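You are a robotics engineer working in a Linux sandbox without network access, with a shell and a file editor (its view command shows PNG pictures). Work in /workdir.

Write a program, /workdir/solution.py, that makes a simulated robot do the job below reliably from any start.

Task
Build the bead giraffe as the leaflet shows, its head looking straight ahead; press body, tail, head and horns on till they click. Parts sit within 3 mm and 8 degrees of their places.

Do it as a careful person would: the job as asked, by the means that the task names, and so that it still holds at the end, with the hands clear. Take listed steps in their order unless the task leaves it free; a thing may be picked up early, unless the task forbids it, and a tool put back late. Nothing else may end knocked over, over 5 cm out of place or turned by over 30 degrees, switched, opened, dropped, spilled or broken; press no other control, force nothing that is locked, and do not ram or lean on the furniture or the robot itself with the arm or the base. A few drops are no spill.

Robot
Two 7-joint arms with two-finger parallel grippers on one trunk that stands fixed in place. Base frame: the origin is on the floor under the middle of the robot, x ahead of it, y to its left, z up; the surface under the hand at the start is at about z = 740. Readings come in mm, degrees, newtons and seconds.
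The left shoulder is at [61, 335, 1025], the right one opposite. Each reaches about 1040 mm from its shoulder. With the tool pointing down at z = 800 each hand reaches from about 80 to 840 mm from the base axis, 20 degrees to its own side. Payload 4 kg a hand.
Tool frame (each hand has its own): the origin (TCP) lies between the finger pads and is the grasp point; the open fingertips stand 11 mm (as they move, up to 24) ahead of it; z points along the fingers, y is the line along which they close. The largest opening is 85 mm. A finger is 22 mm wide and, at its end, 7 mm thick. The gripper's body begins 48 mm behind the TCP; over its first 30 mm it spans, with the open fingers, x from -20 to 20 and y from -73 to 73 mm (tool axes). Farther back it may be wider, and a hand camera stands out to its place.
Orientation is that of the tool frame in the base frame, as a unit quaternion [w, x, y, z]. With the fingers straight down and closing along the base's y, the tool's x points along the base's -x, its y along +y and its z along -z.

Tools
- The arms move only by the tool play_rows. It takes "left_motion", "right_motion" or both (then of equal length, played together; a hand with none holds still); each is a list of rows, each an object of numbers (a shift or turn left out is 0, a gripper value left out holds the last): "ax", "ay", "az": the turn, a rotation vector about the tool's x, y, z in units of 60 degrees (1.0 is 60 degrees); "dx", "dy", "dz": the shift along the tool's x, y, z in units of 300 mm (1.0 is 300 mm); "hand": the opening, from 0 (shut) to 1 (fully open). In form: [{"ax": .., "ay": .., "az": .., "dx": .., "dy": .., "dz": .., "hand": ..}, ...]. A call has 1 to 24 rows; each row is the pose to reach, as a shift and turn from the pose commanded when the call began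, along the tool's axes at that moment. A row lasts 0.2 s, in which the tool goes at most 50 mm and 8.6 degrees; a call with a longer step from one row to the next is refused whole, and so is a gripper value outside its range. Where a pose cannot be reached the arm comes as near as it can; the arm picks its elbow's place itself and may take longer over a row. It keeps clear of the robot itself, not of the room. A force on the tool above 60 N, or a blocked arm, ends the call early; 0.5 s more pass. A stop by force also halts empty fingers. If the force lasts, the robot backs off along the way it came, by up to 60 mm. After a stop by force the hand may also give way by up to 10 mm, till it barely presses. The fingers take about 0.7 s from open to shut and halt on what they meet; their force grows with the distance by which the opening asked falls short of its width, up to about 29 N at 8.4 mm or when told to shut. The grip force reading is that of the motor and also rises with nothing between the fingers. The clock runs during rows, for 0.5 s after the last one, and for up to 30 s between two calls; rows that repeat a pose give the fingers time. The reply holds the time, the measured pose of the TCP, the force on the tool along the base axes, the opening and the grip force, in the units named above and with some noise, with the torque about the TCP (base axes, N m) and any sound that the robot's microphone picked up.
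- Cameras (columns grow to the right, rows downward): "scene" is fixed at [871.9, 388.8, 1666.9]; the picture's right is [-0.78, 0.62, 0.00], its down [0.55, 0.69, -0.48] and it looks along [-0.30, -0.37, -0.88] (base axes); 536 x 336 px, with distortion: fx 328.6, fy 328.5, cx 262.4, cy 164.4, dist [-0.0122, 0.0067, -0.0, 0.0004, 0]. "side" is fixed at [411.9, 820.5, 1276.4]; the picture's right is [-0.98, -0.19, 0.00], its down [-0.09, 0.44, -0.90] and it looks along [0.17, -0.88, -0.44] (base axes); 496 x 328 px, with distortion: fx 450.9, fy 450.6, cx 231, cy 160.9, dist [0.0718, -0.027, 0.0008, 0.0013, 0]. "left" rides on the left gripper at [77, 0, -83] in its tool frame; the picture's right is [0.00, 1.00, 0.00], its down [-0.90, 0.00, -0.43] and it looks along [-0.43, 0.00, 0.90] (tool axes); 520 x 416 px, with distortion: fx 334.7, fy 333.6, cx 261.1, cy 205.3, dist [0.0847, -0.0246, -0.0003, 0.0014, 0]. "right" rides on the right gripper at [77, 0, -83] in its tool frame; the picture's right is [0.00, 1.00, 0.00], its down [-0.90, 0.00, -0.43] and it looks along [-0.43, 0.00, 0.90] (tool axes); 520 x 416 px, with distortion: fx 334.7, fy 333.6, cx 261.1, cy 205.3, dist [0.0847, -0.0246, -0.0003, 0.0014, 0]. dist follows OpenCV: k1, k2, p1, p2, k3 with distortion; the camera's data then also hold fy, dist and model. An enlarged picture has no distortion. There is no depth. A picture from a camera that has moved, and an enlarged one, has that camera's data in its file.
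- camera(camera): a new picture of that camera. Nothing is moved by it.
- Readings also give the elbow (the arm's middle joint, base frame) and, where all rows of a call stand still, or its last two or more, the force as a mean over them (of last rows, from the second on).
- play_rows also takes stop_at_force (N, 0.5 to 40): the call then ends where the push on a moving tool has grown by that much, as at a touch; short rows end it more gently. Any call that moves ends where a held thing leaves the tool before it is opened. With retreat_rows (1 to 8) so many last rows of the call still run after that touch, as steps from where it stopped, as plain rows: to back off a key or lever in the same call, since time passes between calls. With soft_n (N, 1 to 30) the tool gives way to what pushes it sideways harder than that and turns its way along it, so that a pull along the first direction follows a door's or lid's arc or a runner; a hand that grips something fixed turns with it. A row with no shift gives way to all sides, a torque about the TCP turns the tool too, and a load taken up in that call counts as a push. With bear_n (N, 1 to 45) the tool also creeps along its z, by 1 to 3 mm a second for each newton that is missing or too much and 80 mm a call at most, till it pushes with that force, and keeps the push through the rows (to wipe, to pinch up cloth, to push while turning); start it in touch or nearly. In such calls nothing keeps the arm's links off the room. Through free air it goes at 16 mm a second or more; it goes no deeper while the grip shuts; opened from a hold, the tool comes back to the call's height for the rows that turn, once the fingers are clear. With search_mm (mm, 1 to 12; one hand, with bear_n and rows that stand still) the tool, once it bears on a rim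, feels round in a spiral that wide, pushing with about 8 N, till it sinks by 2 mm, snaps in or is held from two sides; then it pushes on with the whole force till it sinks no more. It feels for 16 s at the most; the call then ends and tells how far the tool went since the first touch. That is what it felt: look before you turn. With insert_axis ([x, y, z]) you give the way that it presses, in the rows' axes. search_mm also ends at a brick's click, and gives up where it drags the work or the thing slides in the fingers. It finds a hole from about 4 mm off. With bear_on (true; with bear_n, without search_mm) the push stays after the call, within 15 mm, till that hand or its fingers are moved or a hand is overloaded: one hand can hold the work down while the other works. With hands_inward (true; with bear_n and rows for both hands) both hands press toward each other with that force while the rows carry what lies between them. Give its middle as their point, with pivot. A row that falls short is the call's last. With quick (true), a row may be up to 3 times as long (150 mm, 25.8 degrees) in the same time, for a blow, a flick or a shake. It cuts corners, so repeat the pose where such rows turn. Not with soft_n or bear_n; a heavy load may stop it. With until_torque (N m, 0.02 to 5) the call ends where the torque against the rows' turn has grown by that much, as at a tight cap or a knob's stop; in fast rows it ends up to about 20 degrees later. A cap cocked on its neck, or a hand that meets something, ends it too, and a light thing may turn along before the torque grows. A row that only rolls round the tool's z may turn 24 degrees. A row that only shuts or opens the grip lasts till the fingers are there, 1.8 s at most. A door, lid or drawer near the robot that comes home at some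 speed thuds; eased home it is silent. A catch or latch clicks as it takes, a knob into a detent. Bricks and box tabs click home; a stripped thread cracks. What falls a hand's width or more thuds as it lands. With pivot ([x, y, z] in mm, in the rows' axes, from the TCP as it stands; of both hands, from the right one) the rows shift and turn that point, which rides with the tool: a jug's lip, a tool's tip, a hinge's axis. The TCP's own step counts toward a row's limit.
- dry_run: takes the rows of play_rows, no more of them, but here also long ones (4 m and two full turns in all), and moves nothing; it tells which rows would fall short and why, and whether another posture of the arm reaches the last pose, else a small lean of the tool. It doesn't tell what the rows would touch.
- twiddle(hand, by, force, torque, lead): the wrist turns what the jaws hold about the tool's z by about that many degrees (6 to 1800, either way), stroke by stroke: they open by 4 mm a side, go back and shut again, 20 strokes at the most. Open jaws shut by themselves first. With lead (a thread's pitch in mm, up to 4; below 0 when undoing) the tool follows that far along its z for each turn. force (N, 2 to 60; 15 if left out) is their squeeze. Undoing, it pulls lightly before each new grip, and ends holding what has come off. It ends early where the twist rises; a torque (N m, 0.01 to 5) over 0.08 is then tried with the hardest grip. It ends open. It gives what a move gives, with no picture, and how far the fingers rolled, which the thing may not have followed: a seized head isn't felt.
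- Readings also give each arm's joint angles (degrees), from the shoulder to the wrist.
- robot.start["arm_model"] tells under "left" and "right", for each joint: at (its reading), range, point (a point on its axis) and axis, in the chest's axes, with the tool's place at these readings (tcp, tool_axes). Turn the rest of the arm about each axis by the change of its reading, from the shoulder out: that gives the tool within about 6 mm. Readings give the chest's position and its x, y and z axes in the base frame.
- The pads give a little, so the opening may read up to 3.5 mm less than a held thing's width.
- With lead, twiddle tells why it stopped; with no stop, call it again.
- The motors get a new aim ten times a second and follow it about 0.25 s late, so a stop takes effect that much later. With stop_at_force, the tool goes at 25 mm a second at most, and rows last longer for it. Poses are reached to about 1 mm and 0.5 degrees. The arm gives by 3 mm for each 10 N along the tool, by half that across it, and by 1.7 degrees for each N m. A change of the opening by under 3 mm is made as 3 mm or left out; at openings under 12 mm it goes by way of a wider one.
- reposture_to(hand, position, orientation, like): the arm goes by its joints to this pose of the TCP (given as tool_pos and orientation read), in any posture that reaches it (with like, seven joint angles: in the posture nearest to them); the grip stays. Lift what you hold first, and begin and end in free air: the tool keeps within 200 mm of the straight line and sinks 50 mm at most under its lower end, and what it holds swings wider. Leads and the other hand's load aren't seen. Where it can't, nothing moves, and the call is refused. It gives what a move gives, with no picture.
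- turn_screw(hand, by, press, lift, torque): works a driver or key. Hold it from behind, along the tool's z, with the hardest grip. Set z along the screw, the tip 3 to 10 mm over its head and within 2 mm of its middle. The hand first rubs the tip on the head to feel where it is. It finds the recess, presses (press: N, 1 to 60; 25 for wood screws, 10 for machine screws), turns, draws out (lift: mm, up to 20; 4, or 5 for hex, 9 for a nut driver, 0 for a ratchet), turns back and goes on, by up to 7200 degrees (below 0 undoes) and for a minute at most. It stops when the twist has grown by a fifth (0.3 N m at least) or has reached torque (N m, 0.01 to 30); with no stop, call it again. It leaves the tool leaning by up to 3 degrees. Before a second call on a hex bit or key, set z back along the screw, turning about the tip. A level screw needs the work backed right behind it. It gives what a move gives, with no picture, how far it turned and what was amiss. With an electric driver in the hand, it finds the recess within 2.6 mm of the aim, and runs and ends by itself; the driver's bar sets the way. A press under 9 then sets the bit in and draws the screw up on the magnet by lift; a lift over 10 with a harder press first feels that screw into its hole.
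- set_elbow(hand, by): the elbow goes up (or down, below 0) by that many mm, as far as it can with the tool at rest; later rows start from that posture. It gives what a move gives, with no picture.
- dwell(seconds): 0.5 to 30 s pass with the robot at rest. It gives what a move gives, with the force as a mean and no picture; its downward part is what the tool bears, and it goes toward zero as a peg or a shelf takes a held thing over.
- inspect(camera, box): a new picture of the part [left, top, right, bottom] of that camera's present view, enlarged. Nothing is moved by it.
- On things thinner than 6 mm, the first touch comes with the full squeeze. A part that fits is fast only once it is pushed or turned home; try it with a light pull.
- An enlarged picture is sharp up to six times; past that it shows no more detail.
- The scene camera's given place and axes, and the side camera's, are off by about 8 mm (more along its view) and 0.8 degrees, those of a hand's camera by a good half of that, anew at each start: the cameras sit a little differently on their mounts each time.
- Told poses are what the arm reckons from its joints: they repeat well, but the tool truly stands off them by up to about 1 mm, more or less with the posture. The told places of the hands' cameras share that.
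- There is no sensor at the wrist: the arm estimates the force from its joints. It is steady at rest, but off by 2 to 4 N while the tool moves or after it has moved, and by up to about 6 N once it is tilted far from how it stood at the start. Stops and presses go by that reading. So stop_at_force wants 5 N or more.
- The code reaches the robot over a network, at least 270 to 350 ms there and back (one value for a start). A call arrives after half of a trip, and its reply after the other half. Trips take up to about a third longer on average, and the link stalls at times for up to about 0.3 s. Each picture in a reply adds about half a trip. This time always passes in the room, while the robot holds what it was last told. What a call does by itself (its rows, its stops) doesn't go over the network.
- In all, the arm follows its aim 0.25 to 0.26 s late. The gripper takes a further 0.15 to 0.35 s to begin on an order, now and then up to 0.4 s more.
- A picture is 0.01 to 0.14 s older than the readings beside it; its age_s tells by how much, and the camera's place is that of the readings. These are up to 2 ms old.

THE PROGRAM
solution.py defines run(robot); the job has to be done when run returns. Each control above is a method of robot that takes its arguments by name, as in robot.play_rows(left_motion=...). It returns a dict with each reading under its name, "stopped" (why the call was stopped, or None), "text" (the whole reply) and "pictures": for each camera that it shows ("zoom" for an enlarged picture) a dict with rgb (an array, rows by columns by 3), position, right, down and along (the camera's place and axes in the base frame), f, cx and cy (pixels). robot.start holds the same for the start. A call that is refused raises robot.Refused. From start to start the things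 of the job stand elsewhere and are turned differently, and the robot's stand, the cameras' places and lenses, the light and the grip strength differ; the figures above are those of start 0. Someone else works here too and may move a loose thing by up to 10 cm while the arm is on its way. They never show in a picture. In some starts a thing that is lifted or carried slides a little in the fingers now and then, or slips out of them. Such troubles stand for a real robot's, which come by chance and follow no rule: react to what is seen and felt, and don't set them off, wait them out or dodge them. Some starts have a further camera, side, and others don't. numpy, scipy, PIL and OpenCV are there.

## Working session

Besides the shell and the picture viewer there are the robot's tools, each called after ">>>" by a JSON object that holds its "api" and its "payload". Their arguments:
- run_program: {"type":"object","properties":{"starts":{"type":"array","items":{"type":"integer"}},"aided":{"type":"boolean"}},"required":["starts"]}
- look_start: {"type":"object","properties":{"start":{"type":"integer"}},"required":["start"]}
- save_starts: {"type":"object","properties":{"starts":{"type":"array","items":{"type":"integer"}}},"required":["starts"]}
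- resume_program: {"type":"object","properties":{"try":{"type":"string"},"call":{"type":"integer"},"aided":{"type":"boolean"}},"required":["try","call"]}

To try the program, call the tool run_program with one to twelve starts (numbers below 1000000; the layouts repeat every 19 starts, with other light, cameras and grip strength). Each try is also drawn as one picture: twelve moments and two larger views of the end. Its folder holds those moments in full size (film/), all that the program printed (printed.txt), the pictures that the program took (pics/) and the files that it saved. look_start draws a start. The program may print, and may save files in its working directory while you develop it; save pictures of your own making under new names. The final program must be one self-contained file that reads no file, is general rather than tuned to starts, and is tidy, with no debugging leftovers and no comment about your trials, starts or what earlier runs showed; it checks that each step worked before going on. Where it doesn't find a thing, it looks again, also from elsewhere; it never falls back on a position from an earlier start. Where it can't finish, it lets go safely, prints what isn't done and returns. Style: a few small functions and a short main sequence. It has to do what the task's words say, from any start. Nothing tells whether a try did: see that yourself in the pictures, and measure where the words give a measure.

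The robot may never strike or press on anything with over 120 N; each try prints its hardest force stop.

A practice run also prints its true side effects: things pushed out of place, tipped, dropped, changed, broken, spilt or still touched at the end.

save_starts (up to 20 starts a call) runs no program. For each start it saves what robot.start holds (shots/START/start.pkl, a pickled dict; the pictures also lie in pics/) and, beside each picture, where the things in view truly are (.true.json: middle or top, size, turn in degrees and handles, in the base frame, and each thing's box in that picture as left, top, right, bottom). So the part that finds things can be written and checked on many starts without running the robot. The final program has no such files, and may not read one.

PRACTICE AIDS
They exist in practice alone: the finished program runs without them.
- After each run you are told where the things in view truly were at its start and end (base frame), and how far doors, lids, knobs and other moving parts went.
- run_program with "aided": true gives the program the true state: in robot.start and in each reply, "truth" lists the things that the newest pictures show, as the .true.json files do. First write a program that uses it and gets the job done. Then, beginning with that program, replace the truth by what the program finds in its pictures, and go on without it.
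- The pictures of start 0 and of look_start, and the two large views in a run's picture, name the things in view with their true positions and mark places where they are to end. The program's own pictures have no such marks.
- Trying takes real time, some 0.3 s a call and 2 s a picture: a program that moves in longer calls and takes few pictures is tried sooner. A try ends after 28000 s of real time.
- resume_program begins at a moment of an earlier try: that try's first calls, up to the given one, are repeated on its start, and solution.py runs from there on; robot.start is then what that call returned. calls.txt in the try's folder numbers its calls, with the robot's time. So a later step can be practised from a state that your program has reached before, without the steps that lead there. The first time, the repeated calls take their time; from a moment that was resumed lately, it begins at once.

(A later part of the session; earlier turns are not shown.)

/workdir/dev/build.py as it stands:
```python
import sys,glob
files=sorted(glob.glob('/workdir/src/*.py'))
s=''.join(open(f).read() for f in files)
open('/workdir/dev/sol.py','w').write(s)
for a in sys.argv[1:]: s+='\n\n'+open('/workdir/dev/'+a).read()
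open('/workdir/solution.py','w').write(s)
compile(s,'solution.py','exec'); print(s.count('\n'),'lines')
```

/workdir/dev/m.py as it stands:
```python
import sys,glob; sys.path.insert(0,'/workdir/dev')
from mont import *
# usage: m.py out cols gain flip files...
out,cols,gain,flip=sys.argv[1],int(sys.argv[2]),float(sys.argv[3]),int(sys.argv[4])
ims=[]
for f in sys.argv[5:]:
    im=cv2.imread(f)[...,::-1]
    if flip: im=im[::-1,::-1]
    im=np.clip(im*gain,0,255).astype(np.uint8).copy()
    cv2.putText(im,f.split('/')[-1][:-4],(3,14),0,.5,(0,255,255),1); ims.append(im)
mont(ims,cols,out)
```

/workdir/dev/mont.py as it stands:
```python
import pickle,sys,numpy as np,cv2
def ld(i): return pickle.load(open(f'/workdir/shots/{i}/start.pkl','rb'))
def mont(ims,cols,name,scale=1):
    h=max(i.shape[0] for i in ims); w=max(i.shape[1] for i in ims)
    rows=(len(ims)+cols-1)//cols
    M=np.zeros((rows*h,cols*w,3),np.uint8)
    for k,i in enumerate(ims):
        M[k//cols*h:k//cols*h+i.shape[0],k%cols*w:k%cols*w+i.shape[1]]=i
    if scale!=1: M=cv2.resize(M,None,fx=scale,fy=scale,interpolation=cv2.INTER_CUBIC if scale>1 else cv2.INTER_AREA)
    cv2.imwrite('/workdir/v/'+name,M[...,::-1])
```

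View /workdir/v/a.png

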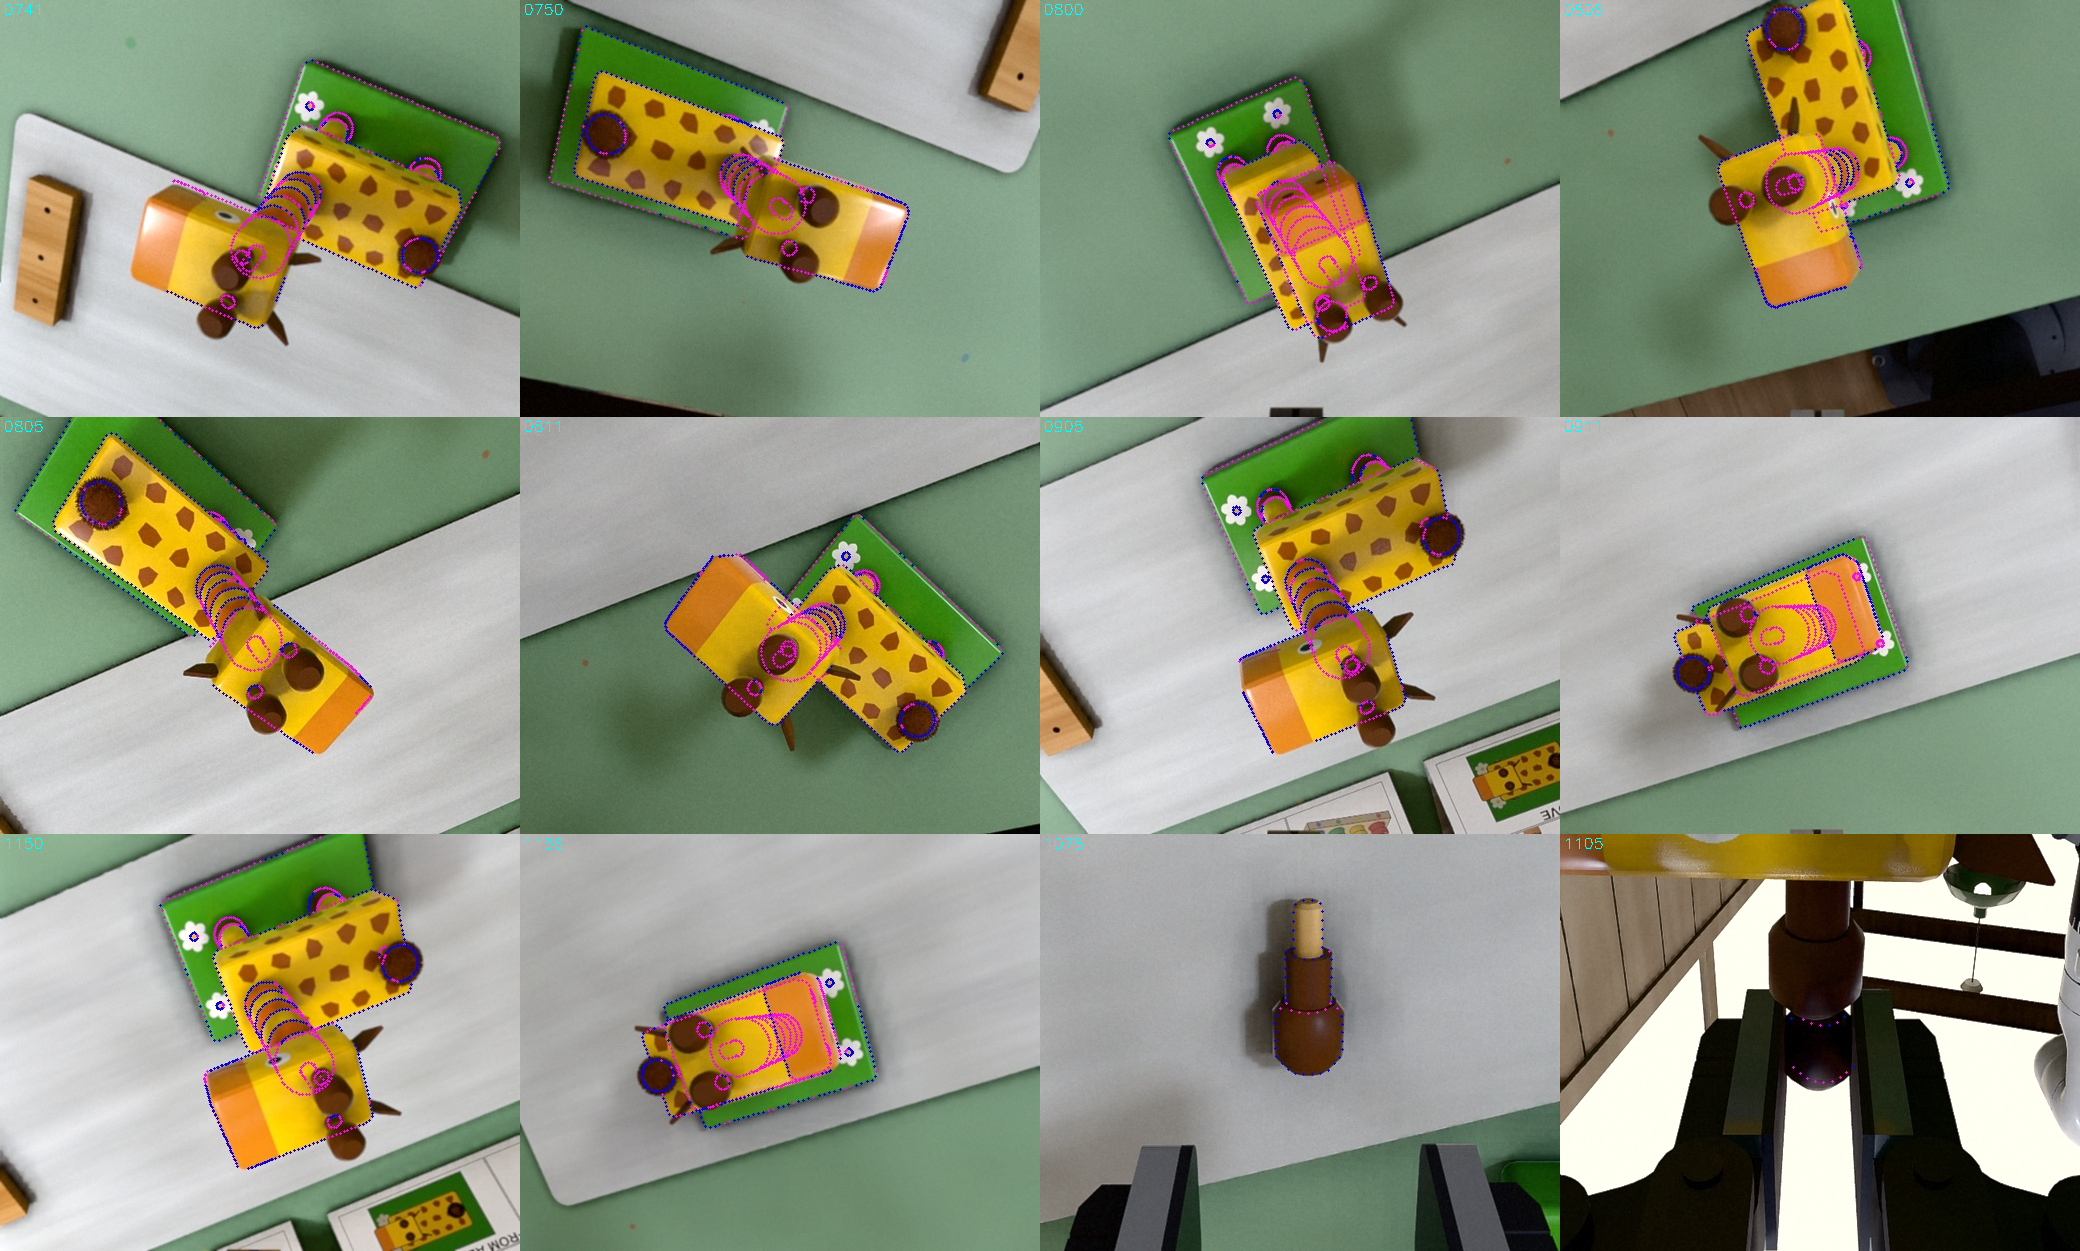

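```bash
cd /workdir; awk '/CHECKPOINT.* 17 head/{f=1} f' runs/025_start30/log.txt | grep -E "plan_|TROUBLE|^depth|fit pick|fit sight_load|CHECK|dry|stopped in.*left the|heard|touch" | sed 's/(1 is at the shoulder)//; s/another posture.*//' | cut -c1-175 | awk '/dry/{c++; if(c%5!=1) next} {print}' | head -90
```

```text
CHECKPOINT 745 17 head
  plan_mount cpu0 r c1.6 w12 tip[-4.5  0.  16. ] lean1/90 b48 horn[ 627.  -348.   746.1] y-34.4 t88.9 s0.78
  plan_mount cpu0 r c2.5 w12 tip[-4.5  0.  16. ] lean0/90 b48 horn[ 760.4 -237.9  752.1] y144.2 t90.5 s0.71
  plan_mount cpu0 r c1.6 w12 tip[-4.4  0.  15.2] lean10/80 b39 horn[ 560.  -100.   753.6] y180.0 t90.0 s0.78
  plan_mount cpu0 r c1.6 w12 tip[-4.4  0.  15.2] lean10/80 b39 horn[ 560.  -100.   753.6] y180.0 t90.0 s0.71
  plan_mount cpu1 r c5.1 w12 tip[-1.7  0.  22.4] lean11/100 b56 horn[ 627.  -348.   746.1] y-34.4 t88.9 s0.78
  plan_mount cpu0 r c5.1 w12 tip[-1.7  0.  22.4] lean10/100 b56 horn[ 760.4 -237.9  752.1] y144.2 t90.5 s0.71
  plan_mount cpu1 l c1.5 w12 tip[-4.5  0.  22. ] lean0/90 b46 horn[ 560.  -100.   753.6] y180.0 t90.0 s0.78
  plan_mount cpu1 l c1.5 w12 tip[-4.5  0.  22. ] lean0/90 b46 horn[ 560.  -100.   753.6] y180.0 t90.0 s0.71
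  plan_mount cpu0 r c1.5 w12 tip[-4.5  0.  22. ] lean1/90 b46 horn[ 627.  -348.   746.1] y-34.4 t88.9 s0.78
  fit pick horn[ 627.5 -347.2  746.1] y65.3 t88.9 s0.78 moved [0.6 0.8 0. ] [ 0.  -0.  -0.1] match 0.81
TROUBLE the horn was missed
  plan_mount cpu0 r c1.5 w12 tip[-4.5  0.  22. ] lean1/90 b46 horn[ 568.8 -364.5  746.1] y60.7 t89.1 s0.69
  fit pick horn[ 569.9 -365.   746.1] y-36.4 t89.1 s0.69 moved [ 1.1 -0.5  0. ] [-0.  -0.   0.3] match 0.73
  fit sight_load horn[ 445.8   21.1 1026.4] y-75.7 t1.8 s0.69 moved [ 0.4 -0.1 -1.2] [-1.7 -0.5  0. ] match 0.67
  fit sight_load horn[ 446.4   20.2 1027.6] y-75.7 t1.1 s0.69 moved [ 0.9 -0.9  0. ] [ 0.7  0.2 -0. ] match 0.73
depth horn (0, 0) -1.4 -1.4
  fit sight_load horn[ 445.9   20.6 1029.7] y-75.8 t0.1 s0.69 moved [-0.1 -0.1  1. ] [-0.2 -0.2 -0. ] match 0.65
  fit sight_load horn[ 445.9   21.1 1028.7] y-75.8 t0.4 s0.69 moved [-0.2  0.4 -0. ] [-0.2 -0.1  0. ] match 0.60
depth horn (0, 0) 0.5 0.5
  fit sight_load horn[ 445.9   20.6 1028.6] y-75.8 t0.5 s0.69 moved [-0.2 -0.1  0.4] [-0.5 -0.   0. ] match 0.68
  fit sight_load horn[ 445.9   20.8 1028.2] y-75.8 t0.6 s0.69 moved [-0.2  0.1  0. ] [-0.1 -0.   0. ] match 0.66
depth horn (0.8, 0) 8.1 8.1
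touch [ 0.4 -0.   2.1]
820 t1761 build>press>push r 3 [ 446.2   21.3 1028. ] F [-1.8 -1.3 13.8] o 0.0 heard: snap
touch [0.7 0.2 0.3] [-1.8 -1.3 13.8]
CHECKPOINT 822 18 horn
  plan_mount cpu0 r c5.2 w12 tip[-1.7  0.  22.4] lean10/100 b56 horn[ 760.6 -237.7  752.1] y-42.8 t90.0 s0.70
  plan_shift cpu0 r c1.4 w12 tip[-4.5  0.  10. ] lean0/0 b50 horn[ 760.6 -237.7  752.1] y-42.8 t90.0 s0.70
  fit pick horn[ 760.  -238.9  752.1] y-132.8 t90.0 s0.70 moved [-0.6 -1.2  0. ] [-0.   0.   0.2] match 0.75
  plan_mount cpu0 l c1.5 w12 tip[-4.5  0.  22. ] lean0/90 b46 horn[561.3 -99.8 752.1] y-179.9 t90.1 s0.70
  fit pick horn[560.4 -97.7 752.1] y-179.8 t90.1 s0.70 moved [-1.   2.1  0. ] [0.  0.  0.1] match 0.81
  fit sight_load horn[ 449.6   41.4 1023.6] y74.2 t0.5 s0.70 moved [ 0.   0.2 -5. ] [ 0.5 -0.1 -0. ] match 0.25
  fit sight_load horn[ 449.4   41.5 1023.6] y74.2 t0.5 s0.70 moved [-0.2  0.1  0. ] [-0.1 -0.  -0. ] match 0.27
TROUBLE the horn has slid in the fingers
  plan_mount cpu0 l c3.0 w12 tip[-4.5  0.  22. ] lean1/90 b46 horn[560.9 -97.8 752.1] y-77.8 t89.1 s0.70
  fit pick horn[561.4 -97.1 752.1] y0.4 t89.1 s0.70 moved [0.5 0.7 0. ] [ 0. -0. -0.] match 0.79
  fit sight_load horn[ 450.2   40.9 1021.9] y74.5 t0.6 s0.70 moved [ 0.3  0.1 -5.5] [ 0.4 -0.3 -0. ] match 0.36
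  fit sight_load horn[ 450.5   41.1 1021.9] y74.5 t0.5 s0.70 moved [0.3 0.1 0. ] [-0.1  0.1 -0. ] match 0.40
depth horn (0, 0) 3.3 3.3
  fit sight_load horn[ 450.5   37.5 1025. ] y74.5 t1.1 s0.70 moved [ 0.2  0.1 -3.1] [ 1.1 -0.3  0. ] match 0.31
  fit sight_load horn[ 450.6   37.6 1025. ] y74.5 t1.0 s0.70 moved [0.1 0.1 0. ] [-0.  0. -0.] match 0.30
depth horn (0, 0) 3.9 3.9
  fit sight_load horn[ 450.5   39.7 1025.7] y74.6 t1.0 s0.70 moved [ 0.2  0.1 -3.1] [ 1.1 -0.3 -0. ] match 0.35
  fit sight_load horn[ 450.    39.9 1025.7] y74.6 t0.9 s0.70 moved [-0.5  0.3  0. ] [-0.1 -0.   0. ] match 0.39
depth horn (0.8, 0) 3.8 3.8
  fit sight_load horn[ 450.8   39.3 1025.5] y74.5 t0.9 s0.70 moved [ 0.1  0.1 -2.9] [ 1.  -0.2 -0. ] match 0.30
  fit sight_load horn[ 449.9   39.8 1025.5] y74.5 t0.8 s0.70 moved [-0.8  0.5  0. ] [-0.1 -0.1  0. ] match 0.39
depth horn (-0.8, 0) 3.5 3.5
  fit sight_load horn[ 450.4   40.4 1025.7] y74.5 t1.3 s0.70 moved [-0.3  0.2 -2.2] [ 1.1 -0.1 -0. ] match 0.39
  fit sight_load horn[ 449.9   40.5 1027.9] y74.5 t1.3 s0.70 moved [-0.9  0.3  0. ] [ 0.  -0.1 -0. ] match 0.38
depth horn (0, 0.9) 0.5 0.5
  fit sight_load horn[ 450.2   39.9 1026.1] y74.4 t1.1 s0.70 moved [-0.2  0.2 -2.6] [ 1.2 -0.2 -0. ] match 0.34
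  fit sight_load horn[ 449.9   40.1 1026.1] y74.4 t1.1 s0.70 moved [-0.3  0.2  0. ] [-0. -0. -0.] match 0.31
depth horn (0, -0.9) 2.0 2.0
  fit sight_load horn[ 451.1   40.4 1025.4] y74.1 t1.5 s0.70 moved [-0.2  0.2 -3.2] [ 1.3 -0.3 -0. ] match 0.28
  fit sight_load horn[ 450.4   40.8 1025.4] y74.1 t1.4 s0.70 moved [-0.7  0.4 -0. ] [-0.1 -0.  -0. ] match 0.33
depth horn (1.6, 0) 4.0 4.0
953 t2036 mount>let_go>grip l 3 [ 459.5   61.3 1011.6] F [ 2.3 -1.7  1.1] o 22.4 heard: thud
touch [-0.1 -0.4 -3.9]
touch [-0.1 -0.4 -3.9] [2.6 0.7 0.5]
CHECKPOINT 1054 looked
TROUBLE the horn came off again
  plan_mount cpu0 l c4.3 w12 tip[ 5.5  0.  21.1] lean1/80 b108 horn[414.4 321.4 747.1] y132.0 t79.1 s0.66
  plan_shift cpu0 l c0.8 w12 tip[ 4.4  0.  15.2] lean1/10 b110 horn[414.4 321.4 747.1] y132.0 t79.1 s0.66
  fit pick horn[414.2 321.3 747.1] y125.6 t79.1 s0.66 moved [-0.2 -0.1  0. ] [ 0.   0.  -0.1] match 0.80
  plan_mount cpu0 l c1.5 w12 tip[-4.5  0.  22. ] lean0/90 b46 horn[539.5  99.6 752.1] y-141.8 t90.0 s0.66
TROUBLE there is no way to the horn
  plan_mount cpu0 l c3.0 w12 tip[-4.5  0.  22. ] lean0/90 b46 horn[539.5  99.6 752.1] y-141.8 t90.0 s0.66
TROUBLE there is no way to the horn
  plan_mount cpu0 l c4.5 w12 tip[ 4.5  0.  22. ] lean0/90 b118 horn[539.5  99.6 752.1] y-141.8 t90.0 s0.66
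  plan_shift cpu0 l c0.1 w12 tip[ 4.5  0.  16. ] lean0/0 b121 horn[539.5  99.6 752.1] y-141.8 t90.0 s0.66
  fit pick horn[539.1  99.2 752.1] y165.0 t90.0 s0.66 moved [-0.4 -0.4  0. ] [0.  0.  0.3] match 0.82
  plan_mount cpu1 r c6.0 w12 tip[ 4.5  0.  16. ] lean0/90 b120 horn[540.  100.3 752.1] y-71.7 t90.1 s0.66
  fit pick horn[539.5 100.  752.1] y1.1 t90.1 s0.66 moved [-0.5 -0.2  0. ] [0.  0.  1.3] match 0.81
  fit sight_load horn[ 450.9   40.2 1028.7] y74.5 t0.1 s0.66 moved [ 0.2 -0.1  1. ] [ 0.1 -0.   0. ] match 0.21
  fit sight_load horn[ 450.7   40.2 1027.7] y74.5 t0.1 s0.66 moved [ 0. -0. -0.] [ 0. -0.  0.] match 0.13
TROUBLE the horn has slid in the fingers
1107 dry set_down>travel>in_reach right hand would fall short: row 9, 10, 11, 12, 13 (row 9: joint 5, 7 at its end ; short by 8.0 mm and 27.0 degrees; 
TROUBLE there is no way to set the horn down
CHECKPOINT 1107 18 horn
TROUBLE there is no way to set the horn down
TROUBLE there is no way to set the horn down
TROUBLE there is no way to set the horn down
TROUBLE there is no way to set the horn down
1117 dry set_down>travel>in_reach right hand would fall short: row 9, 10, 11, 12, 13 (row 9: joint 5, 7 at its end ; short by 8.0 mm and 27.0 degrees; 
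TROUBLE there is no way to set the horn down
TROUBLE there is no way to set the horn down
```

```bash
cd /workdir; L=runs/025_start30/log.txt; grep -B7 "TROUBLE the horn was missed" $L | cut -c1-200; grep -B1 "fit sight_load" $L | grep inspect | tail -14 | awk '{printf "%s ", $1}'; echo; grep -B4 "there is no way to the horn" $L | cut -c1-200; ls runs/025_start30/ov | tail -50 | tr '\n' ' '
```

```text
752 inspect mount>pick>zoom 
  fit pick horn[ 627.5 -347.2  746.1] y65.3 t88.9 s0.78 moved [0.6 0.8 0. ] [ 0.  -0.  -0.1] match 0.81
753 t1628 mount>pick>glide r 6 [ 625.  -352.   789.3] F [-0.8  0.   1.2] o 29.2 
754 t1631 mount>pick>feel r 9 [ 624.6 -351.8  765.1] F [-0.6  1.5  0. ] o 29.6 
755 t1633 mount>pick>grip r 3 [ 624.6 -351.8  765.2] F [-0.5  1.5 -0.2] o 0.0 
756 t1635 mount>pick>grip r 3 [ 624.6 -351.8  765.2] F [-0.6  1.5 -0.2] o 22.8 
757 t1637 mount>pick>glide r 6 [ 625.9 -351.7  821.1] F [-0.3 -0.4  0.4] o 22.8 
TROUBLE the horn was missed
706 731 784 792 800 854 897 905 913 921 929 937 945 1105 
1071 t2248 set_down>let_go>grip l 3 [535.8 100.9 771.5] F [ 1.8 -1.  -0.4] o 22.4 
1072 t2251 shift>set_down>glide l 8 [526.9 103.1 825.8] F [ 1.6  0.5 -1.1] o 22.4 
  plan_mount cpu0 l c1.5 w12 tip[-4.5  0.  22. ] lean0/90 b46 horn[539.5  99.6 752.1] y-141.8 t90.0 s0.66
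1073 t2253 pick>spread>grip l 3 [526.8 103.2 825.4] F [ 1.6  0.5 -1.1] o 29.6 
TROUBLE there is no way to the horn
  plan_mount cpu0 l c3.0 w12 tip[-4.5  0.  22. ] lean0/90 b46 horn[539.5  99.6 752.1] y-141.8 t90.0 s0.66
1074 t2255 pick>spread>grip l 3 [526.8 103.2 825.4] F [ 1.7  0.6 -1. ] o 29.6 
TROUBLE there is no way to the horn
0745.jpg 0752.jpg 0776.jpg 0784.jpg 0785.jpg 0786.jpg 0792.jpg 0793.jpg 0794.jpg 0800.jpg 0801.jpg 0802.jpg 0814.jpg 0815.jpg 0822.jpg 0826.jpg 0845.jpg 0854.jpg 0888.jpg 0897.jpg 0898.jpg 0899.jpg 0905.jpg 0906.jpg 0907.jpg 0913.jpg 0914.jpg 0915.jpg 0921.jpg 0922.jpg 0923.jpg 0929.jpg 0930.jpg 0931.jpg 0937.jpg 0938.jpg 0939.jpg 0945.jpg 0946.jpg 0947.jpg 0958.jpg 0959.jpg 0963.jpg 0967.jpg 0971.jpg 0974.jpg 1061.jpg 1078.jpg 1096.jpg 1105.jpg 
```

```bash
cd /workdir; python3 dev/m.py a.png 4 1 0 runs/025_start30/ov/0{752,784,854,897,898,899,905,947}.jpg
```

```text
(no output)
```

View /workdir/v/a.png

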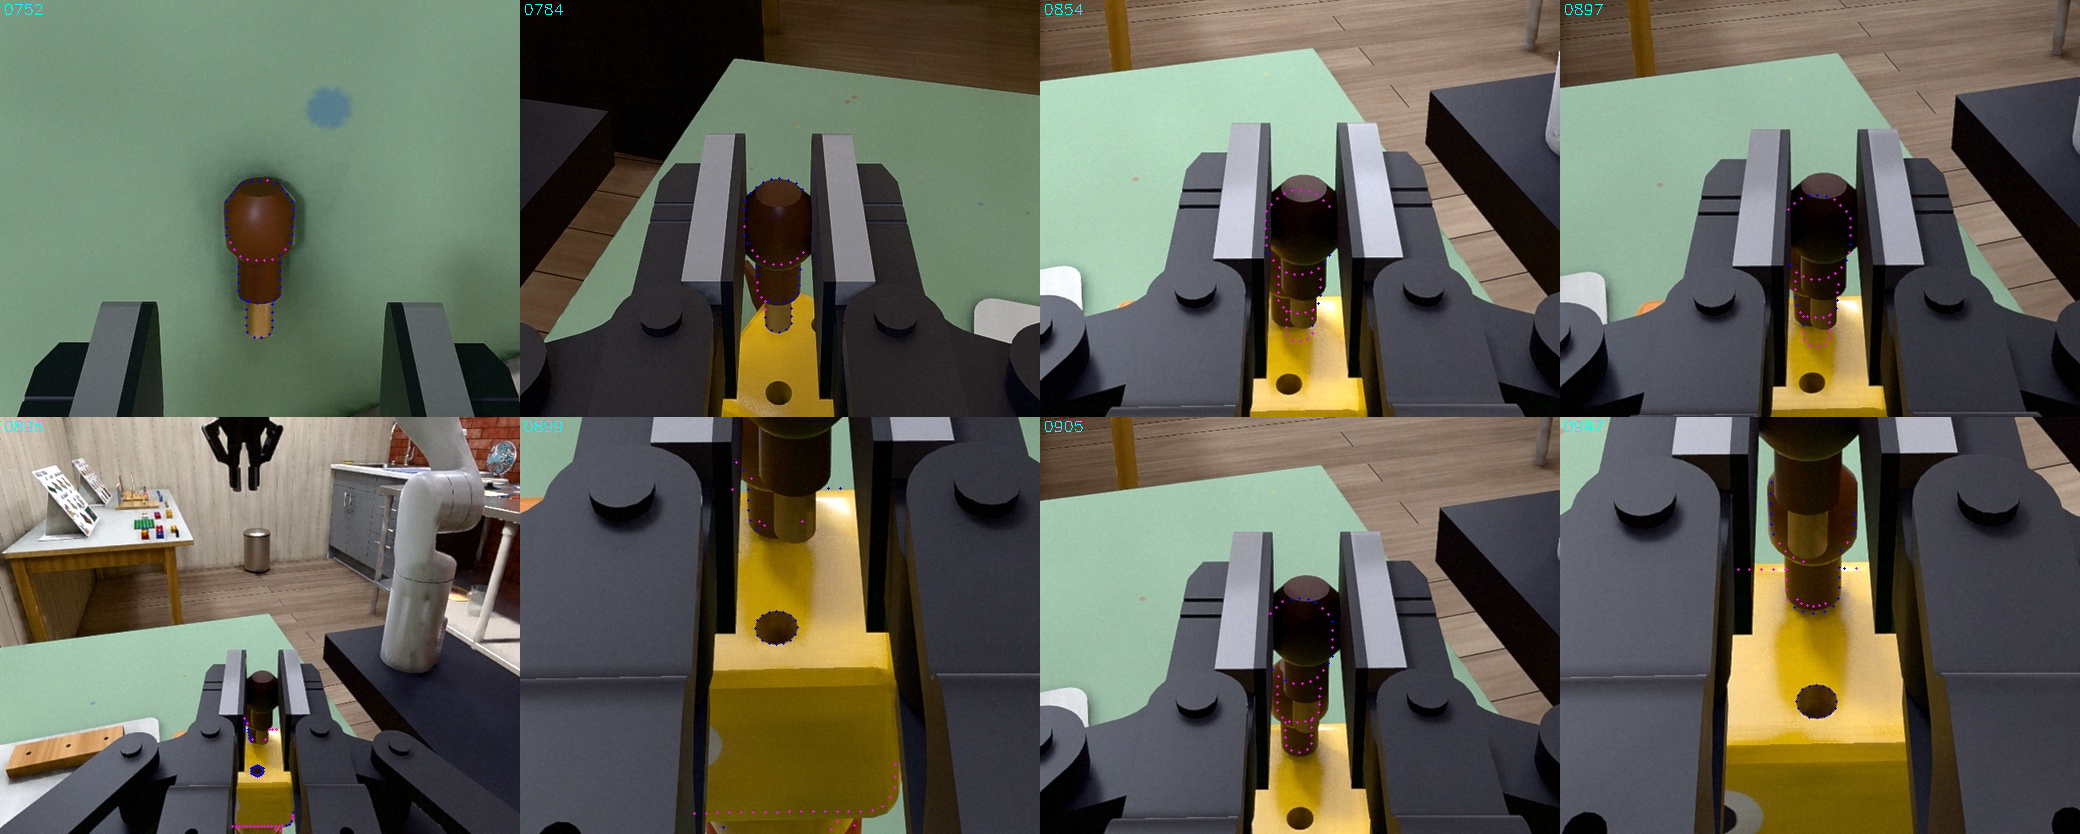

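```bash
cd /workdir; L=runs/025_start25/log.txt; grep -B75 "TROUBLE the leg would not" $L | grep -E "plan_|fit|depth" | cut -c1-150 | tail -12;  n=$(grep -n "TROUBLE the leg would not" $L | cut -d: -f1); head -$n $L | grep -E "plan_|fit pick" | tail -3 | cut -c1-170; head -$n $L | grep inspect | tail -26 | awk '{printf "%s ", $1}'; echo; L=runs/025_start26/log.txt; n=$(grep -n "TROUBLE the tail would not" $L | cut -d: -f1); head -$n $L | grep -E "plan_|fit pick" | tail -2 | cut -c1-170; head -$n $L | grep -E "fit|depth" | tail -10 | cut -c1-150; head -$n $L | grep inspect | tail -26 | awk '{printf "%s ", $1}'; echo; n=$(grep -n "TROUBLE the yellow came" $L | cut -d: -f1); head -$n $L | grep -E "plan_|fit|depth|heard|stopped" | tail -19 | cut -c1-170
```

```text
  fit sight_giraffe base[636.4 -45.2 756. ] y-89.8 t0.0 s0.00 moved [ 0.   0.3 -0. ] [-0. -0. -0.] match 0.65
depth leg (0, -0.9) -0.0 -0.0
  fit sight_load leg[621.8 -11.9 885.4] y-73.9 t1.0 s0.71 moved [-0.3  0.1  0.9] [1.1 0.  0.1] match 0.36
  fit sight_load leg[622.  -12.  884.5] y-73.9 t0.7 s0.71 moved [-0.1 -0.   0. ] [-0.3 -0.1  0. ] match 0.36
  fit sight_giraffe base[636.3 -45.5 756. ] y-89.8 t0.0 s0.00 moved [-0.1 -0.3 -0. ] [-0. -0.  0.] match 0.53
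  fit sight_giraffe base[636.4 -45.1 756. ] y-89.8 t0.0 s0.00 moved [ 0.1  0.4 -0. ] [-0. -0. -0.] match 0.65
depth leg (1.6, 0) 0.9 0.9
  fit sight_load leg[622.2 -11.4 884.7] y-73.5 t0.8 s0.71 moved [0.1 0.1 0.5] [0.9 0.5 0.1] match 0.36
  fit sight_load leg[622.2 -11.5 884.2] y-73.5 t0.8 s0.71 moved [ 0.  0. -0.] [0. 0. 0.] match 0.36
  fit sight_giraffe base[636.4 -45.3 756. ] y-89.8 t0.0 s0.00 moved [-0.  -0.2 -0. ] [-0. -0.  0.] match 0.54
  fit sight_giraffe base[636.4 -45.  756. ] y-89.8 t0.0 s0.00 moved [-0.   0.3 -0. ] [-0. -0. -0.] match 0.65
depth leg (-1.6, 0) -0.0 -0.0
  fit pick leg[ 795.5 -136.4  768.5] y77.9 t0.0 s0.82 moved [-0.9 -1.2 -0. ] [ 0.  -0.   0.6] match 0.78
  plan_mount cpu0 l c0.3 w18 tip[ 4.   0.  23.1] lean30/30 b57 leg[859.5 126.4 768.5] y-15.3 t0.0 s0.71
  fit pick leg[859.6 126.8 768.5] y13.1 t0.0 s0.71 moved [ 0.1  0.4 -0. ] [-0.  -0.   1.4] match 0.87
396 403 412 413 414 420 421 422 428 429 430 436 437 438 444 445 446 452 453 454 460 461 462 468 469 470 
  plan_mount cpu0 r c1.0 w20 tip[-4.4  0.  18.9] lean1/80 b38 tail[ 737.5 -244.4  755. ] y-19.7 t78.8 s0.64
  fit pick tail[ 737.1 -244.5  755. ] y164.6 t78.8 s0.64 moved [-0.4 -0.1 -0. ] [-0.  -0.   0.5] match 0.83
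  fit sight_load tail[588.  101.2 913.1] y-179.6 t0.8 s0.64 moved [-0.   0.2 -1. ] [-0.  -0.5  0. ] match 0.53
  fit sight_load tail[587.8 101.  914.1] y-179.6 t1.1 s0.64 moved [-0.3  0.  -0. ] [-0.  -0.3  0. ] match 0.50
  fit sight_giraffe base[587.9  62.5 756. ] y-89.4 t0.0 s0.00 moved [0.1 0.  0. ] [-0.   0.   0.1] match 0.88
  fit sight_giraffe base[587.6  62.5 756. ] y-89.5 t0.0 s0.00 moved [-0.2  0.  -0. ] [-0.  0. -0.] match 0.94
depth tail (1.6, 0) 0.3 0.3
  fit sight_load tail[586.8 101.6 914.3] y-179.7 t0.9 s0.64 moved [ 0.   0.1 -0.6] [ 0.  -0.7  0. ] match 0.53
  fit sight_load tail[586.7 101.6 914.9] y-179.7 t1.1 s0.64 moved [-0.1  0.1 -0. ] [-0.  -0.2 -0. ] match 0.51
  fit sight_giraffe base[587.8  62.5 756. ] y-89.5 t0.0 s0.00 moved [ 0.2 -0.   0. ] [-0.  0. -0.] match 0.87
  fit sight_giraffe base[587.6  62.5 756. ] y-89.5 t0.0 s0.00 moved [-0.2 -0.1 -0. ] [-0.  0. -0.] match 0.95
depth tail (-1.6, 0) 0.6 0.6
582 589 597 598 599 605 606 607 613 614 615 621 622 623 629 630 631 637 638 639 645 646 647 653 654 655 
  fit sight_load orange[ 589.7   26.3 1012.1] y148.7 t0.2 s0.80 moved [ 1.  -0.6 -0. ] [0.2 0.3 0. ] match 0.68
  fit sight_giraffe base[589.4  60.7 756. ] y-91.2 t0.0 s0.00 moved [-0.2  0.  -0. ] [0.  0.  0.1] match 0.65
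  fit sight_giraffe base[589.1  60.7 756. ] y-91.2 t0.0 s0.00 moved [-0.3 -0.1  0. ] [-0.  0. -0.] match 0.86
depth orange (0, 0) 7.5 7.5
  fit seen orange[588.3  27.5 903. ] y-91.2 t0.0 s0.00 moved [-0.1 -0.2  0. ] [-0. -0. -0.] match 0.81
  plan_mount cpu0 l c0.1 w24 tip[0.  0.  3.5] lean0/0 b35 yellow[465.4 -38.  748. ] y0.3 t0.0 s0.87
  fit pick yellow[465.2 -38.  748. ] y-8.1 t0.0 s0.87 moved [-0.1 -0.   0. ] [0.  0.  0.5] match 0.93
  fit sight_load yellow[ 588.7   27.6 1014.3] y148.5 t0.4 s0.87 moved [-0.2 -0.1  2.1] [-0.4 -0.5 -0. ] match 0.75
  fit sight_load yellow[ 587.6   28.3 1012.2] y148.5 t0.7 s0.87 moved [-1.2  0.6  0. ] [-0.2 -0.3  0. ] match 0.65
  fit sight_giraffe base[589.3  60.5 756. ] y-91.2 t0.0 s0.00 moved [ 0.2 -0.1 -0. ] [ 0.  0. -0.] match 0.64
  fit sight_giraffe base[589.1  60.6 756. ] y-91.2 t0.0 s0.00 moved [-0.2  0.1  0. ] [-0.  0. -0.] match 0.85
825 t1460 mount>engage>feel l 17 [589.7  26.9 995.8] F [ 2.  -0.2  1.5] o 22.0 stopped in row 17 (left hand): the force on the tool changed by as much as was asked; the c
depth yellow (0, 0) 4.4 4.4
826 t1461 build>mount>feel l 15 [588.9  27.6 995.7] F [2.4 0.  0.4] o 22.0 stopped in row 5 (left hand): the force on the tool changed by as much as was asked; the comman
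828 t1464 mount>let_go>grip l 3 [588.9  27.5 995.7] F [ 2.8 -0.9  0.6] o 31.9 heard: thud, thud
  fit seen yellow[588.4  27.6 919. ] y-91.2 t0.0 s0.00 moved [-0.1 -0.   0. ] [ 0. -0.  0.] match 0.07
  fit seen yellow[588.2  27.6 919. ] y-91.2 t0.0 s0.00 moved [-0.2 -0.1 -0. ] [ 0. -0.  0.] match 0.08
  fit seen yellow[588.5  27.6 919. ] y-91.2 t0.0 s0.00 moved [ 0.1 -0.   0. ] [0. 0. 0.] match 0.08
  fit seen yellow[588.3  27.6 919. ] y-91.2 t0.0 s0.00 moved [-0.2 -0.1 -0. ] [ 0.  0. -0.] match 0.05
```

```bash
cd /workdir; python3 dev/m.py a.png 4 1 0 runs/025_start25/ov/0{412,414,420,468}.jpg runs/025_start26/ov/0{597,599,653,820}.jpg; grep -A3 "^82[0-4] " runs/025_start26/log.txt | cut -c1-120 | grep "^8"; grep -E "^(41[5-9]|40[4-9]|41[01]) " runs/025_start25/log.txt | cut -c1-120;  grep "fit sight_load" runs/025_start25/log.txt | grep leg | sed -n 5,8p | cut -c1-140; grep "fit sight_load tail" runs/025_start26/log.txt | sed -n '1,4p;17,18p' | cut -c1-140; grep "plan_mount.*tail" runs/025_start26/log.txt | cut -c1-140
```

```text
820 inspect engage>sight_load>zoom 
821 inspect engage>sight_giraffe>zoom 
822 inspect engage>sight_giraffe>zoom 
823 t1453 mount>engage>glide l 2 [ 588.9   27.2 1020.8] F [ 1.4 -0.7 -0.9] o 22.0 
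824 t1455 mount>engage>glide l 6 [ 589.7   27.  1005.2] F [ 2.2 -0.2  0. ] o 22.0 
825 t1460 mount>engage>feel l 17 [589.7  26.9 995.8] F [ 2.  -0.2  1.5] o 22.0 stopped in row 17 (left hand): the force 
826 t1461 build>mount>feel l 15 [588.9  27.6 995.7] F [2.4 0.  0.4] o 22.0 stopped in row 5 (left hand): the force on th
404 t769 mount>pick>glide l 6 [839.4 121.8 810.6] F [-2.   0.3  2.3] o 34.8 
405 t772 mount>pick>feel l 10 [851.2 124.7 789.2] F [-1.9  0.9  1.8] o 34.8 
406 t774 mount>pick>grip l 3 [851.3 124.8 789.7] F [-1.9  0.9  2.1] o 18.1 
407 t776 mount>pick>glide l 7 [851.4 124.5 815.2] F [-2.1 -0.4 -0.3] o 18.1 
409 t781 mount>engage>travel l 20 [754.9  71.7 851.5] F [-0.7  0.7  0.6] o 18.1 
410 t786 mount>engage>travel l 20 [655.   15.6 891.7] F [-1.2 -0.3  1.2] o 18.1 
411 t789 mount>engage>travel l 9 [619.   -4.7 906. ] F [-0.4  0.1  0.5] o 18.1 
415 t793 mount>engage>glide l 6 [620.9  -8.6 905.3] F [-1.5  0.   0.9] o 18.1 
416 t795 mount>engage>glide l 6 [621.   -8.8 889.3] F [-0.8 -1.2  1.1] o 18.1 
417 t798 mount>engage>feel l 16 [621.4  -8.7 884.9] F [-0.7 -0.6  1.8] o 18.1 stopped in row 12 (left hand): the force o
418 t800 mount>engage>glide l 6 [621.   -8.7 904.6] F [-1.4 -1.5  1.2] o 18.1 
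419 t802 mount>engage>glide l 2 [621.9  -9.3 907.3] F [-1.3 -0.7  0.9] o 18.1 
  fit sight_load leg[650.1 -10.2 885. ] y105.0 t4.4 s0.82 moved [0.2 0.4 0.3] [ 4.3  0.8 -0. ] match 0.80
  fit sight_load leg[650.1 -10.1 884.6] y105.0 t4.6 s0.82 moved [0.2 0.6 0. ] [ 0.3  0.  -0. ] match 0.84
  fit sight_load leg[621.2 -12.1 884.6] y-74.0 t9.4 s0.71 moved [-0.2 -0.2 -0.2] [-9.1 -2.6  0.4] match 0.39
  fit sight_load leg[621.  -11.8 884.8] y-74.0 t9.5 s0.71 moved [-0.4  0.   0. ] [-0.1  0.  -0. ] match 0.39
  fit sight_load tail[588.  103.2 912.6] y-179.3 t0.5 s0.64 moved [ 0.   0.3 -0.4] [ 0.  -0.4  0. ] match 0.54
  fit sight_load tail[587.9 103.  913. ] y-179.3 t0.5 s0.64 moved [-0.1  0.1 -0. ] [-0.  -0.1 -0. ] match 0.52
  fit sight_load tail[587.8 101.2 913.3] y-179.4 t0.0 s0.64 moved [-0.   0.3 -1.3] [-0. -0. -0.] match 0.53
  fit sight_load tail[587.6 100.9 914.6] y-179.4 t0.3 s0.64 moved [-0.3  0.  -0. ] [-0.  -0.3  0. ] match 0.50
  fit sight_load tail[587.7 101.3 914.2] y-179.7 t4.1 s0.69 moved [ 0.1  0.2 -0.2] [ 0.1 -4.1  0. ] match 0.70
  fit sight_load tail[587.3 101.4 914.3] y-179.7 t4.3 s0.69 moved [-0.2  0.3 -0. ] [-0.  -0.2 -0. ] match 0.71
  plan_mount cpu0 r c1.0 w20 tip[-4.4  0.  18.9] lean1/80 b38 tail[ 737.5 -244.4  755. ] y-19.7 t78.8 s0.64
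  plan_mount cpu0 r c2.8 w20 tip[-4.5  0.  19.7] lean7/90 b47 tail[ 738.9 -241.   754.9] y105.8 t83.1 s0.69
```

View /workdir/v/a.png

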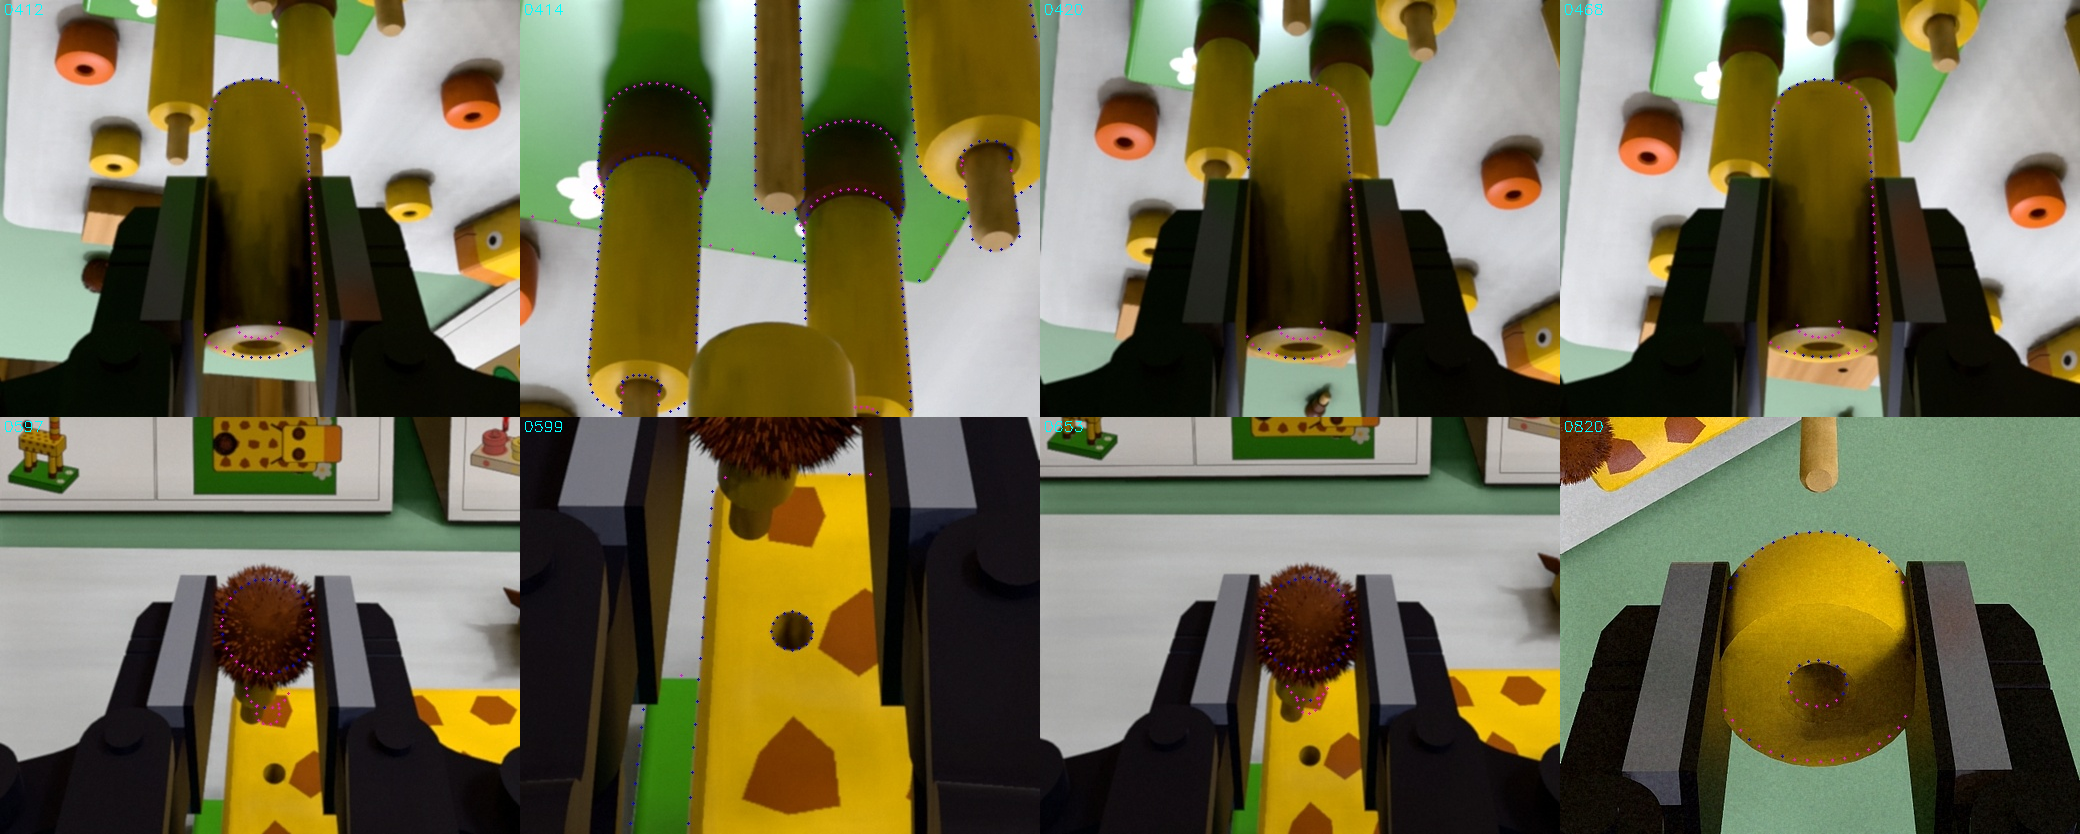

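```bash
cd /workdir; cat > dev/m2.py <<'E'
def run(robot):
    r = robot.start
    for side in ('left', 'right'):
        p = np.array(r[side + '_tool_pos'])
        if abs(p[1]) < 300:
            R = Rotation.from_quat(np.roll(r[side + '_orientation'], -1)).as_matrix()
            t = robot.camera(camera=side)['truth']
            print(side, p, R.round(3).tolist(), r[side + '_opening'])
            for x in t:
                if np.linalg.norm(np.array(x['centre']) - p) < 40: print({k: v for k, v in x.items() if k != 'box'}, 'in tool', (R.T @ (x['centre'] - p)).round(1))
E
python3 dev/build.py h.py m2.py
```

```text
1809 lines
```

>>> {"api": "resume_program", "payload": {"try": "025_start25", "call": 411, "aided": true}}

```text
start 25: the program ran to its end; ended at 790 s after 1 calls; force stops 0; side effects: gi leg2 is still touched; picture: runs/026_start25/film.png
truly, at the start (base frame, mm): giraffe base middle [635.0, -45.0, 793.0], turned -90.0 degrees; hoof bead middle [534.0, -144.0, 748.0], turned 114.0 degrees; leg bead middle [795.0, -137.0, 768.0], turned -69.0 degrees; hoof bead middle [497.0, -29.0, 748.0], turned 108.0 degrees; leg bead middle [739.0, 94.0, 768.0], turned 121.0 degrees; hoof bead middle [672.0, -178.0, 754.0], turned 85.0 degrees; leg bead middle [859.0, 126.0, 768.0], turned -164.0 degrees; hoof bead middle [545.0, 27.0, 750.0], turned 100.0 degrees; leg bead middle [716.0, 52.0, 768.0], turned -122.0 degrees; neck bead middle [640.0, 53.0, 754.0], turned -84.0 degrees; neck bead middle [427.0, -157.0, 748.0], turned 138.0 degrees; neck bead middle [591.0, -154.0, 754.0], turned 31.0 degrees; neck bead middle [612.0, -229.0, 754.0], turned 113.0 degrees; neck bead middle [753.0, -144.0, 754.0], turned -106.0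 degrees; neck bead middle [767.0, -237.0, 754.0], turned 35.0 degrees; giraffe body middle [807.0, -37.0, 773.0], turned 138.0 degrees
truly, at the end (base frame, mm): giraffe base middle [636.0, -45.0, 793.0], turned -90.0 degrees; hoof bead middle [649.0, -12.0, 774.0], turned -1.0 degrees; leg bead middle [650.0, -12.0, 804.0], turned -48.0 degrees; hoof bead middle [617.0, -78.0, 774.0], turned 147.0 degrees; leg bead middle [617.0, -78.0, 804.0], turned 35.0 degrees; hoof bead middle [655.0, -78.0, 774.0], turned 59.0 degrees; leg bead middle [621.0, -13.0, 884.0], turned 108.0 degrees; hoof bead middle [622.0, -13.0, 774.0], turned -68.0 degrees; leg bead middle [655.0, -79.0, 804.0], turned -54.0 degrees; neck bead middle [640.0, 53.0, 754.0], turned -84.0 degrees; neck bead middle [427.0, -157.0, 748.0], turned 138.0 degrees; neck bead middle [591.0, -154.0, 754.0], turned 31.0 degrees; neck bead middle [612.0, -229.0, 754.0], turned 113.0 degrees; neck bead middle [753.0, -144.0, 754.0], turned -106.0 degrees; neck bead middle [767.0, -237.0, 754.0], turned 35.0 degrees; giraffe body middle [807.0, -37.0, 773.0], turned 138.0 degrees
left [619.   -4.8 906. ] [[-0.235, 0.963, 0.131], [0.834, 0.269, -0.482], [-0.5, -0.004, -0.866]] 18.1
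{'name': 'leg bead', 'centre': [621.0, -13.0, 885.0], 'size': [18.0, 18.0, 45.0], 'yaw': 108.0, 'tilt': 0, 'foot_top_z': [862.0, 907.0]} in tool [ 3.2 -0.2 22.4]
```

>>> {"api": "resume_program", "payload": {"try": "025_start26", "call": 819, "aided": true}}

```text
start 26: the program ran to its end; ended at 1456 s after 2 calls; force stops 0; side effects: none; picture: runs/027_start26/film.png
truly, at the start (base frame, mm): giraffe base middle [585.0, 5.0, 793.0], turned -90.0 degrees; hoof bead middle [563.0, 224.0, 754.0], turned 38.0 degrees; leg bead middle [833.0, 5.0, 748.0], turned 93.0 degrees; hoof bead middle [378.0, 65.0, 748.0], turned -164.0 degrees; leg bead middle [753.0, 107.0, 768.0], turned -64.0 degrees; hoof bead middle [603.0, 203.0, 754.0], turned -86.0 degrees; leg bead middle [664.0, 107.0, 768.0], turned 160.0 degrees; hoof bead middle [531.0, -91.0, 754.0], turned -98.0 degrees; leg bead middle [675.0, 5.0, 768.0], turned 51.0 degrees; neck bead middle [436.0, 10.0, 748.0], turned 27.0 degrees; neck bead middle [437.0, 59.0, 748.0], turned 115.0 degrees; neck bead middle [553.0, 161.0, 754.0], turned 116.0 degrees; neck bead middle [466.0, -38.0, 748.0], turned -172.0 degrees; neck bead middle [730.0, -123.0, 754.0], turned 111.0 degrees; neck bead middle [791.0, -80.0, 754.0], turned 71.0 degrees; giraffe body middle [749.0, 71.0, 773.0], turned -151.0 degrees
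truly, at the end (base frame, mm): giraffe base middle [589.0, 63.0, 793.0], turned -89.0 degrees; hoof bead middle [570.0, 29.0, 774.0], turned -9.0 degrees; leg bead middle [574.0, 95.0, 804.0], turned -62.0 degrees; hoof bead middle [574.0, 95.0, 774.0], turned -7.0 degrees; leg bead middle [602.0, 96.0, 804.0], turned 168.0 degrees; hoof bead middle [607.0, 30.0, 774.0], turned -2.0 degrees; leg bead middle [607.0, 30.0, 804.0], turned -8.0 degrees; hoof bead middle [602.0, 96.0, 774.0], turned 69.0 degrees; leg bead middle [570.0, 30.0, 804.0], turned -63.0 degrees; neck bead middle [436.0, 10.0, 748.0], turned 27.0 degrees; neck bead middle [437.0, 59.0, 748.0], turned 115.0 degrees; neck bead middle [355.0, 107.0, 751.0], turned -108.0 degrees; neck bead middle [466.0, -38.0, 748.0], turned -172.0 degrees; neck bead middle [730.0, -123.0, 754.0], turned 111.0 degrees; neck bead middle [791.0, -80.0, 754.0], turned 71.0 degrees; giraffe body middle [589.0, 63.0, 900.0], turned -89.0 degrees
left [559.8  53.4 937. ] [[0.368, -0.926, -0.086], [-0.926, -0.356, -0.13], [0.089, 0.127, -0.988]] 31.9
right [556.8 -57.4 949.4] [[0.909, 0.359, -0.212], [0.371, -0.928, 0.02], [-0.19, -0.097, -0.977]] 0.0
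```

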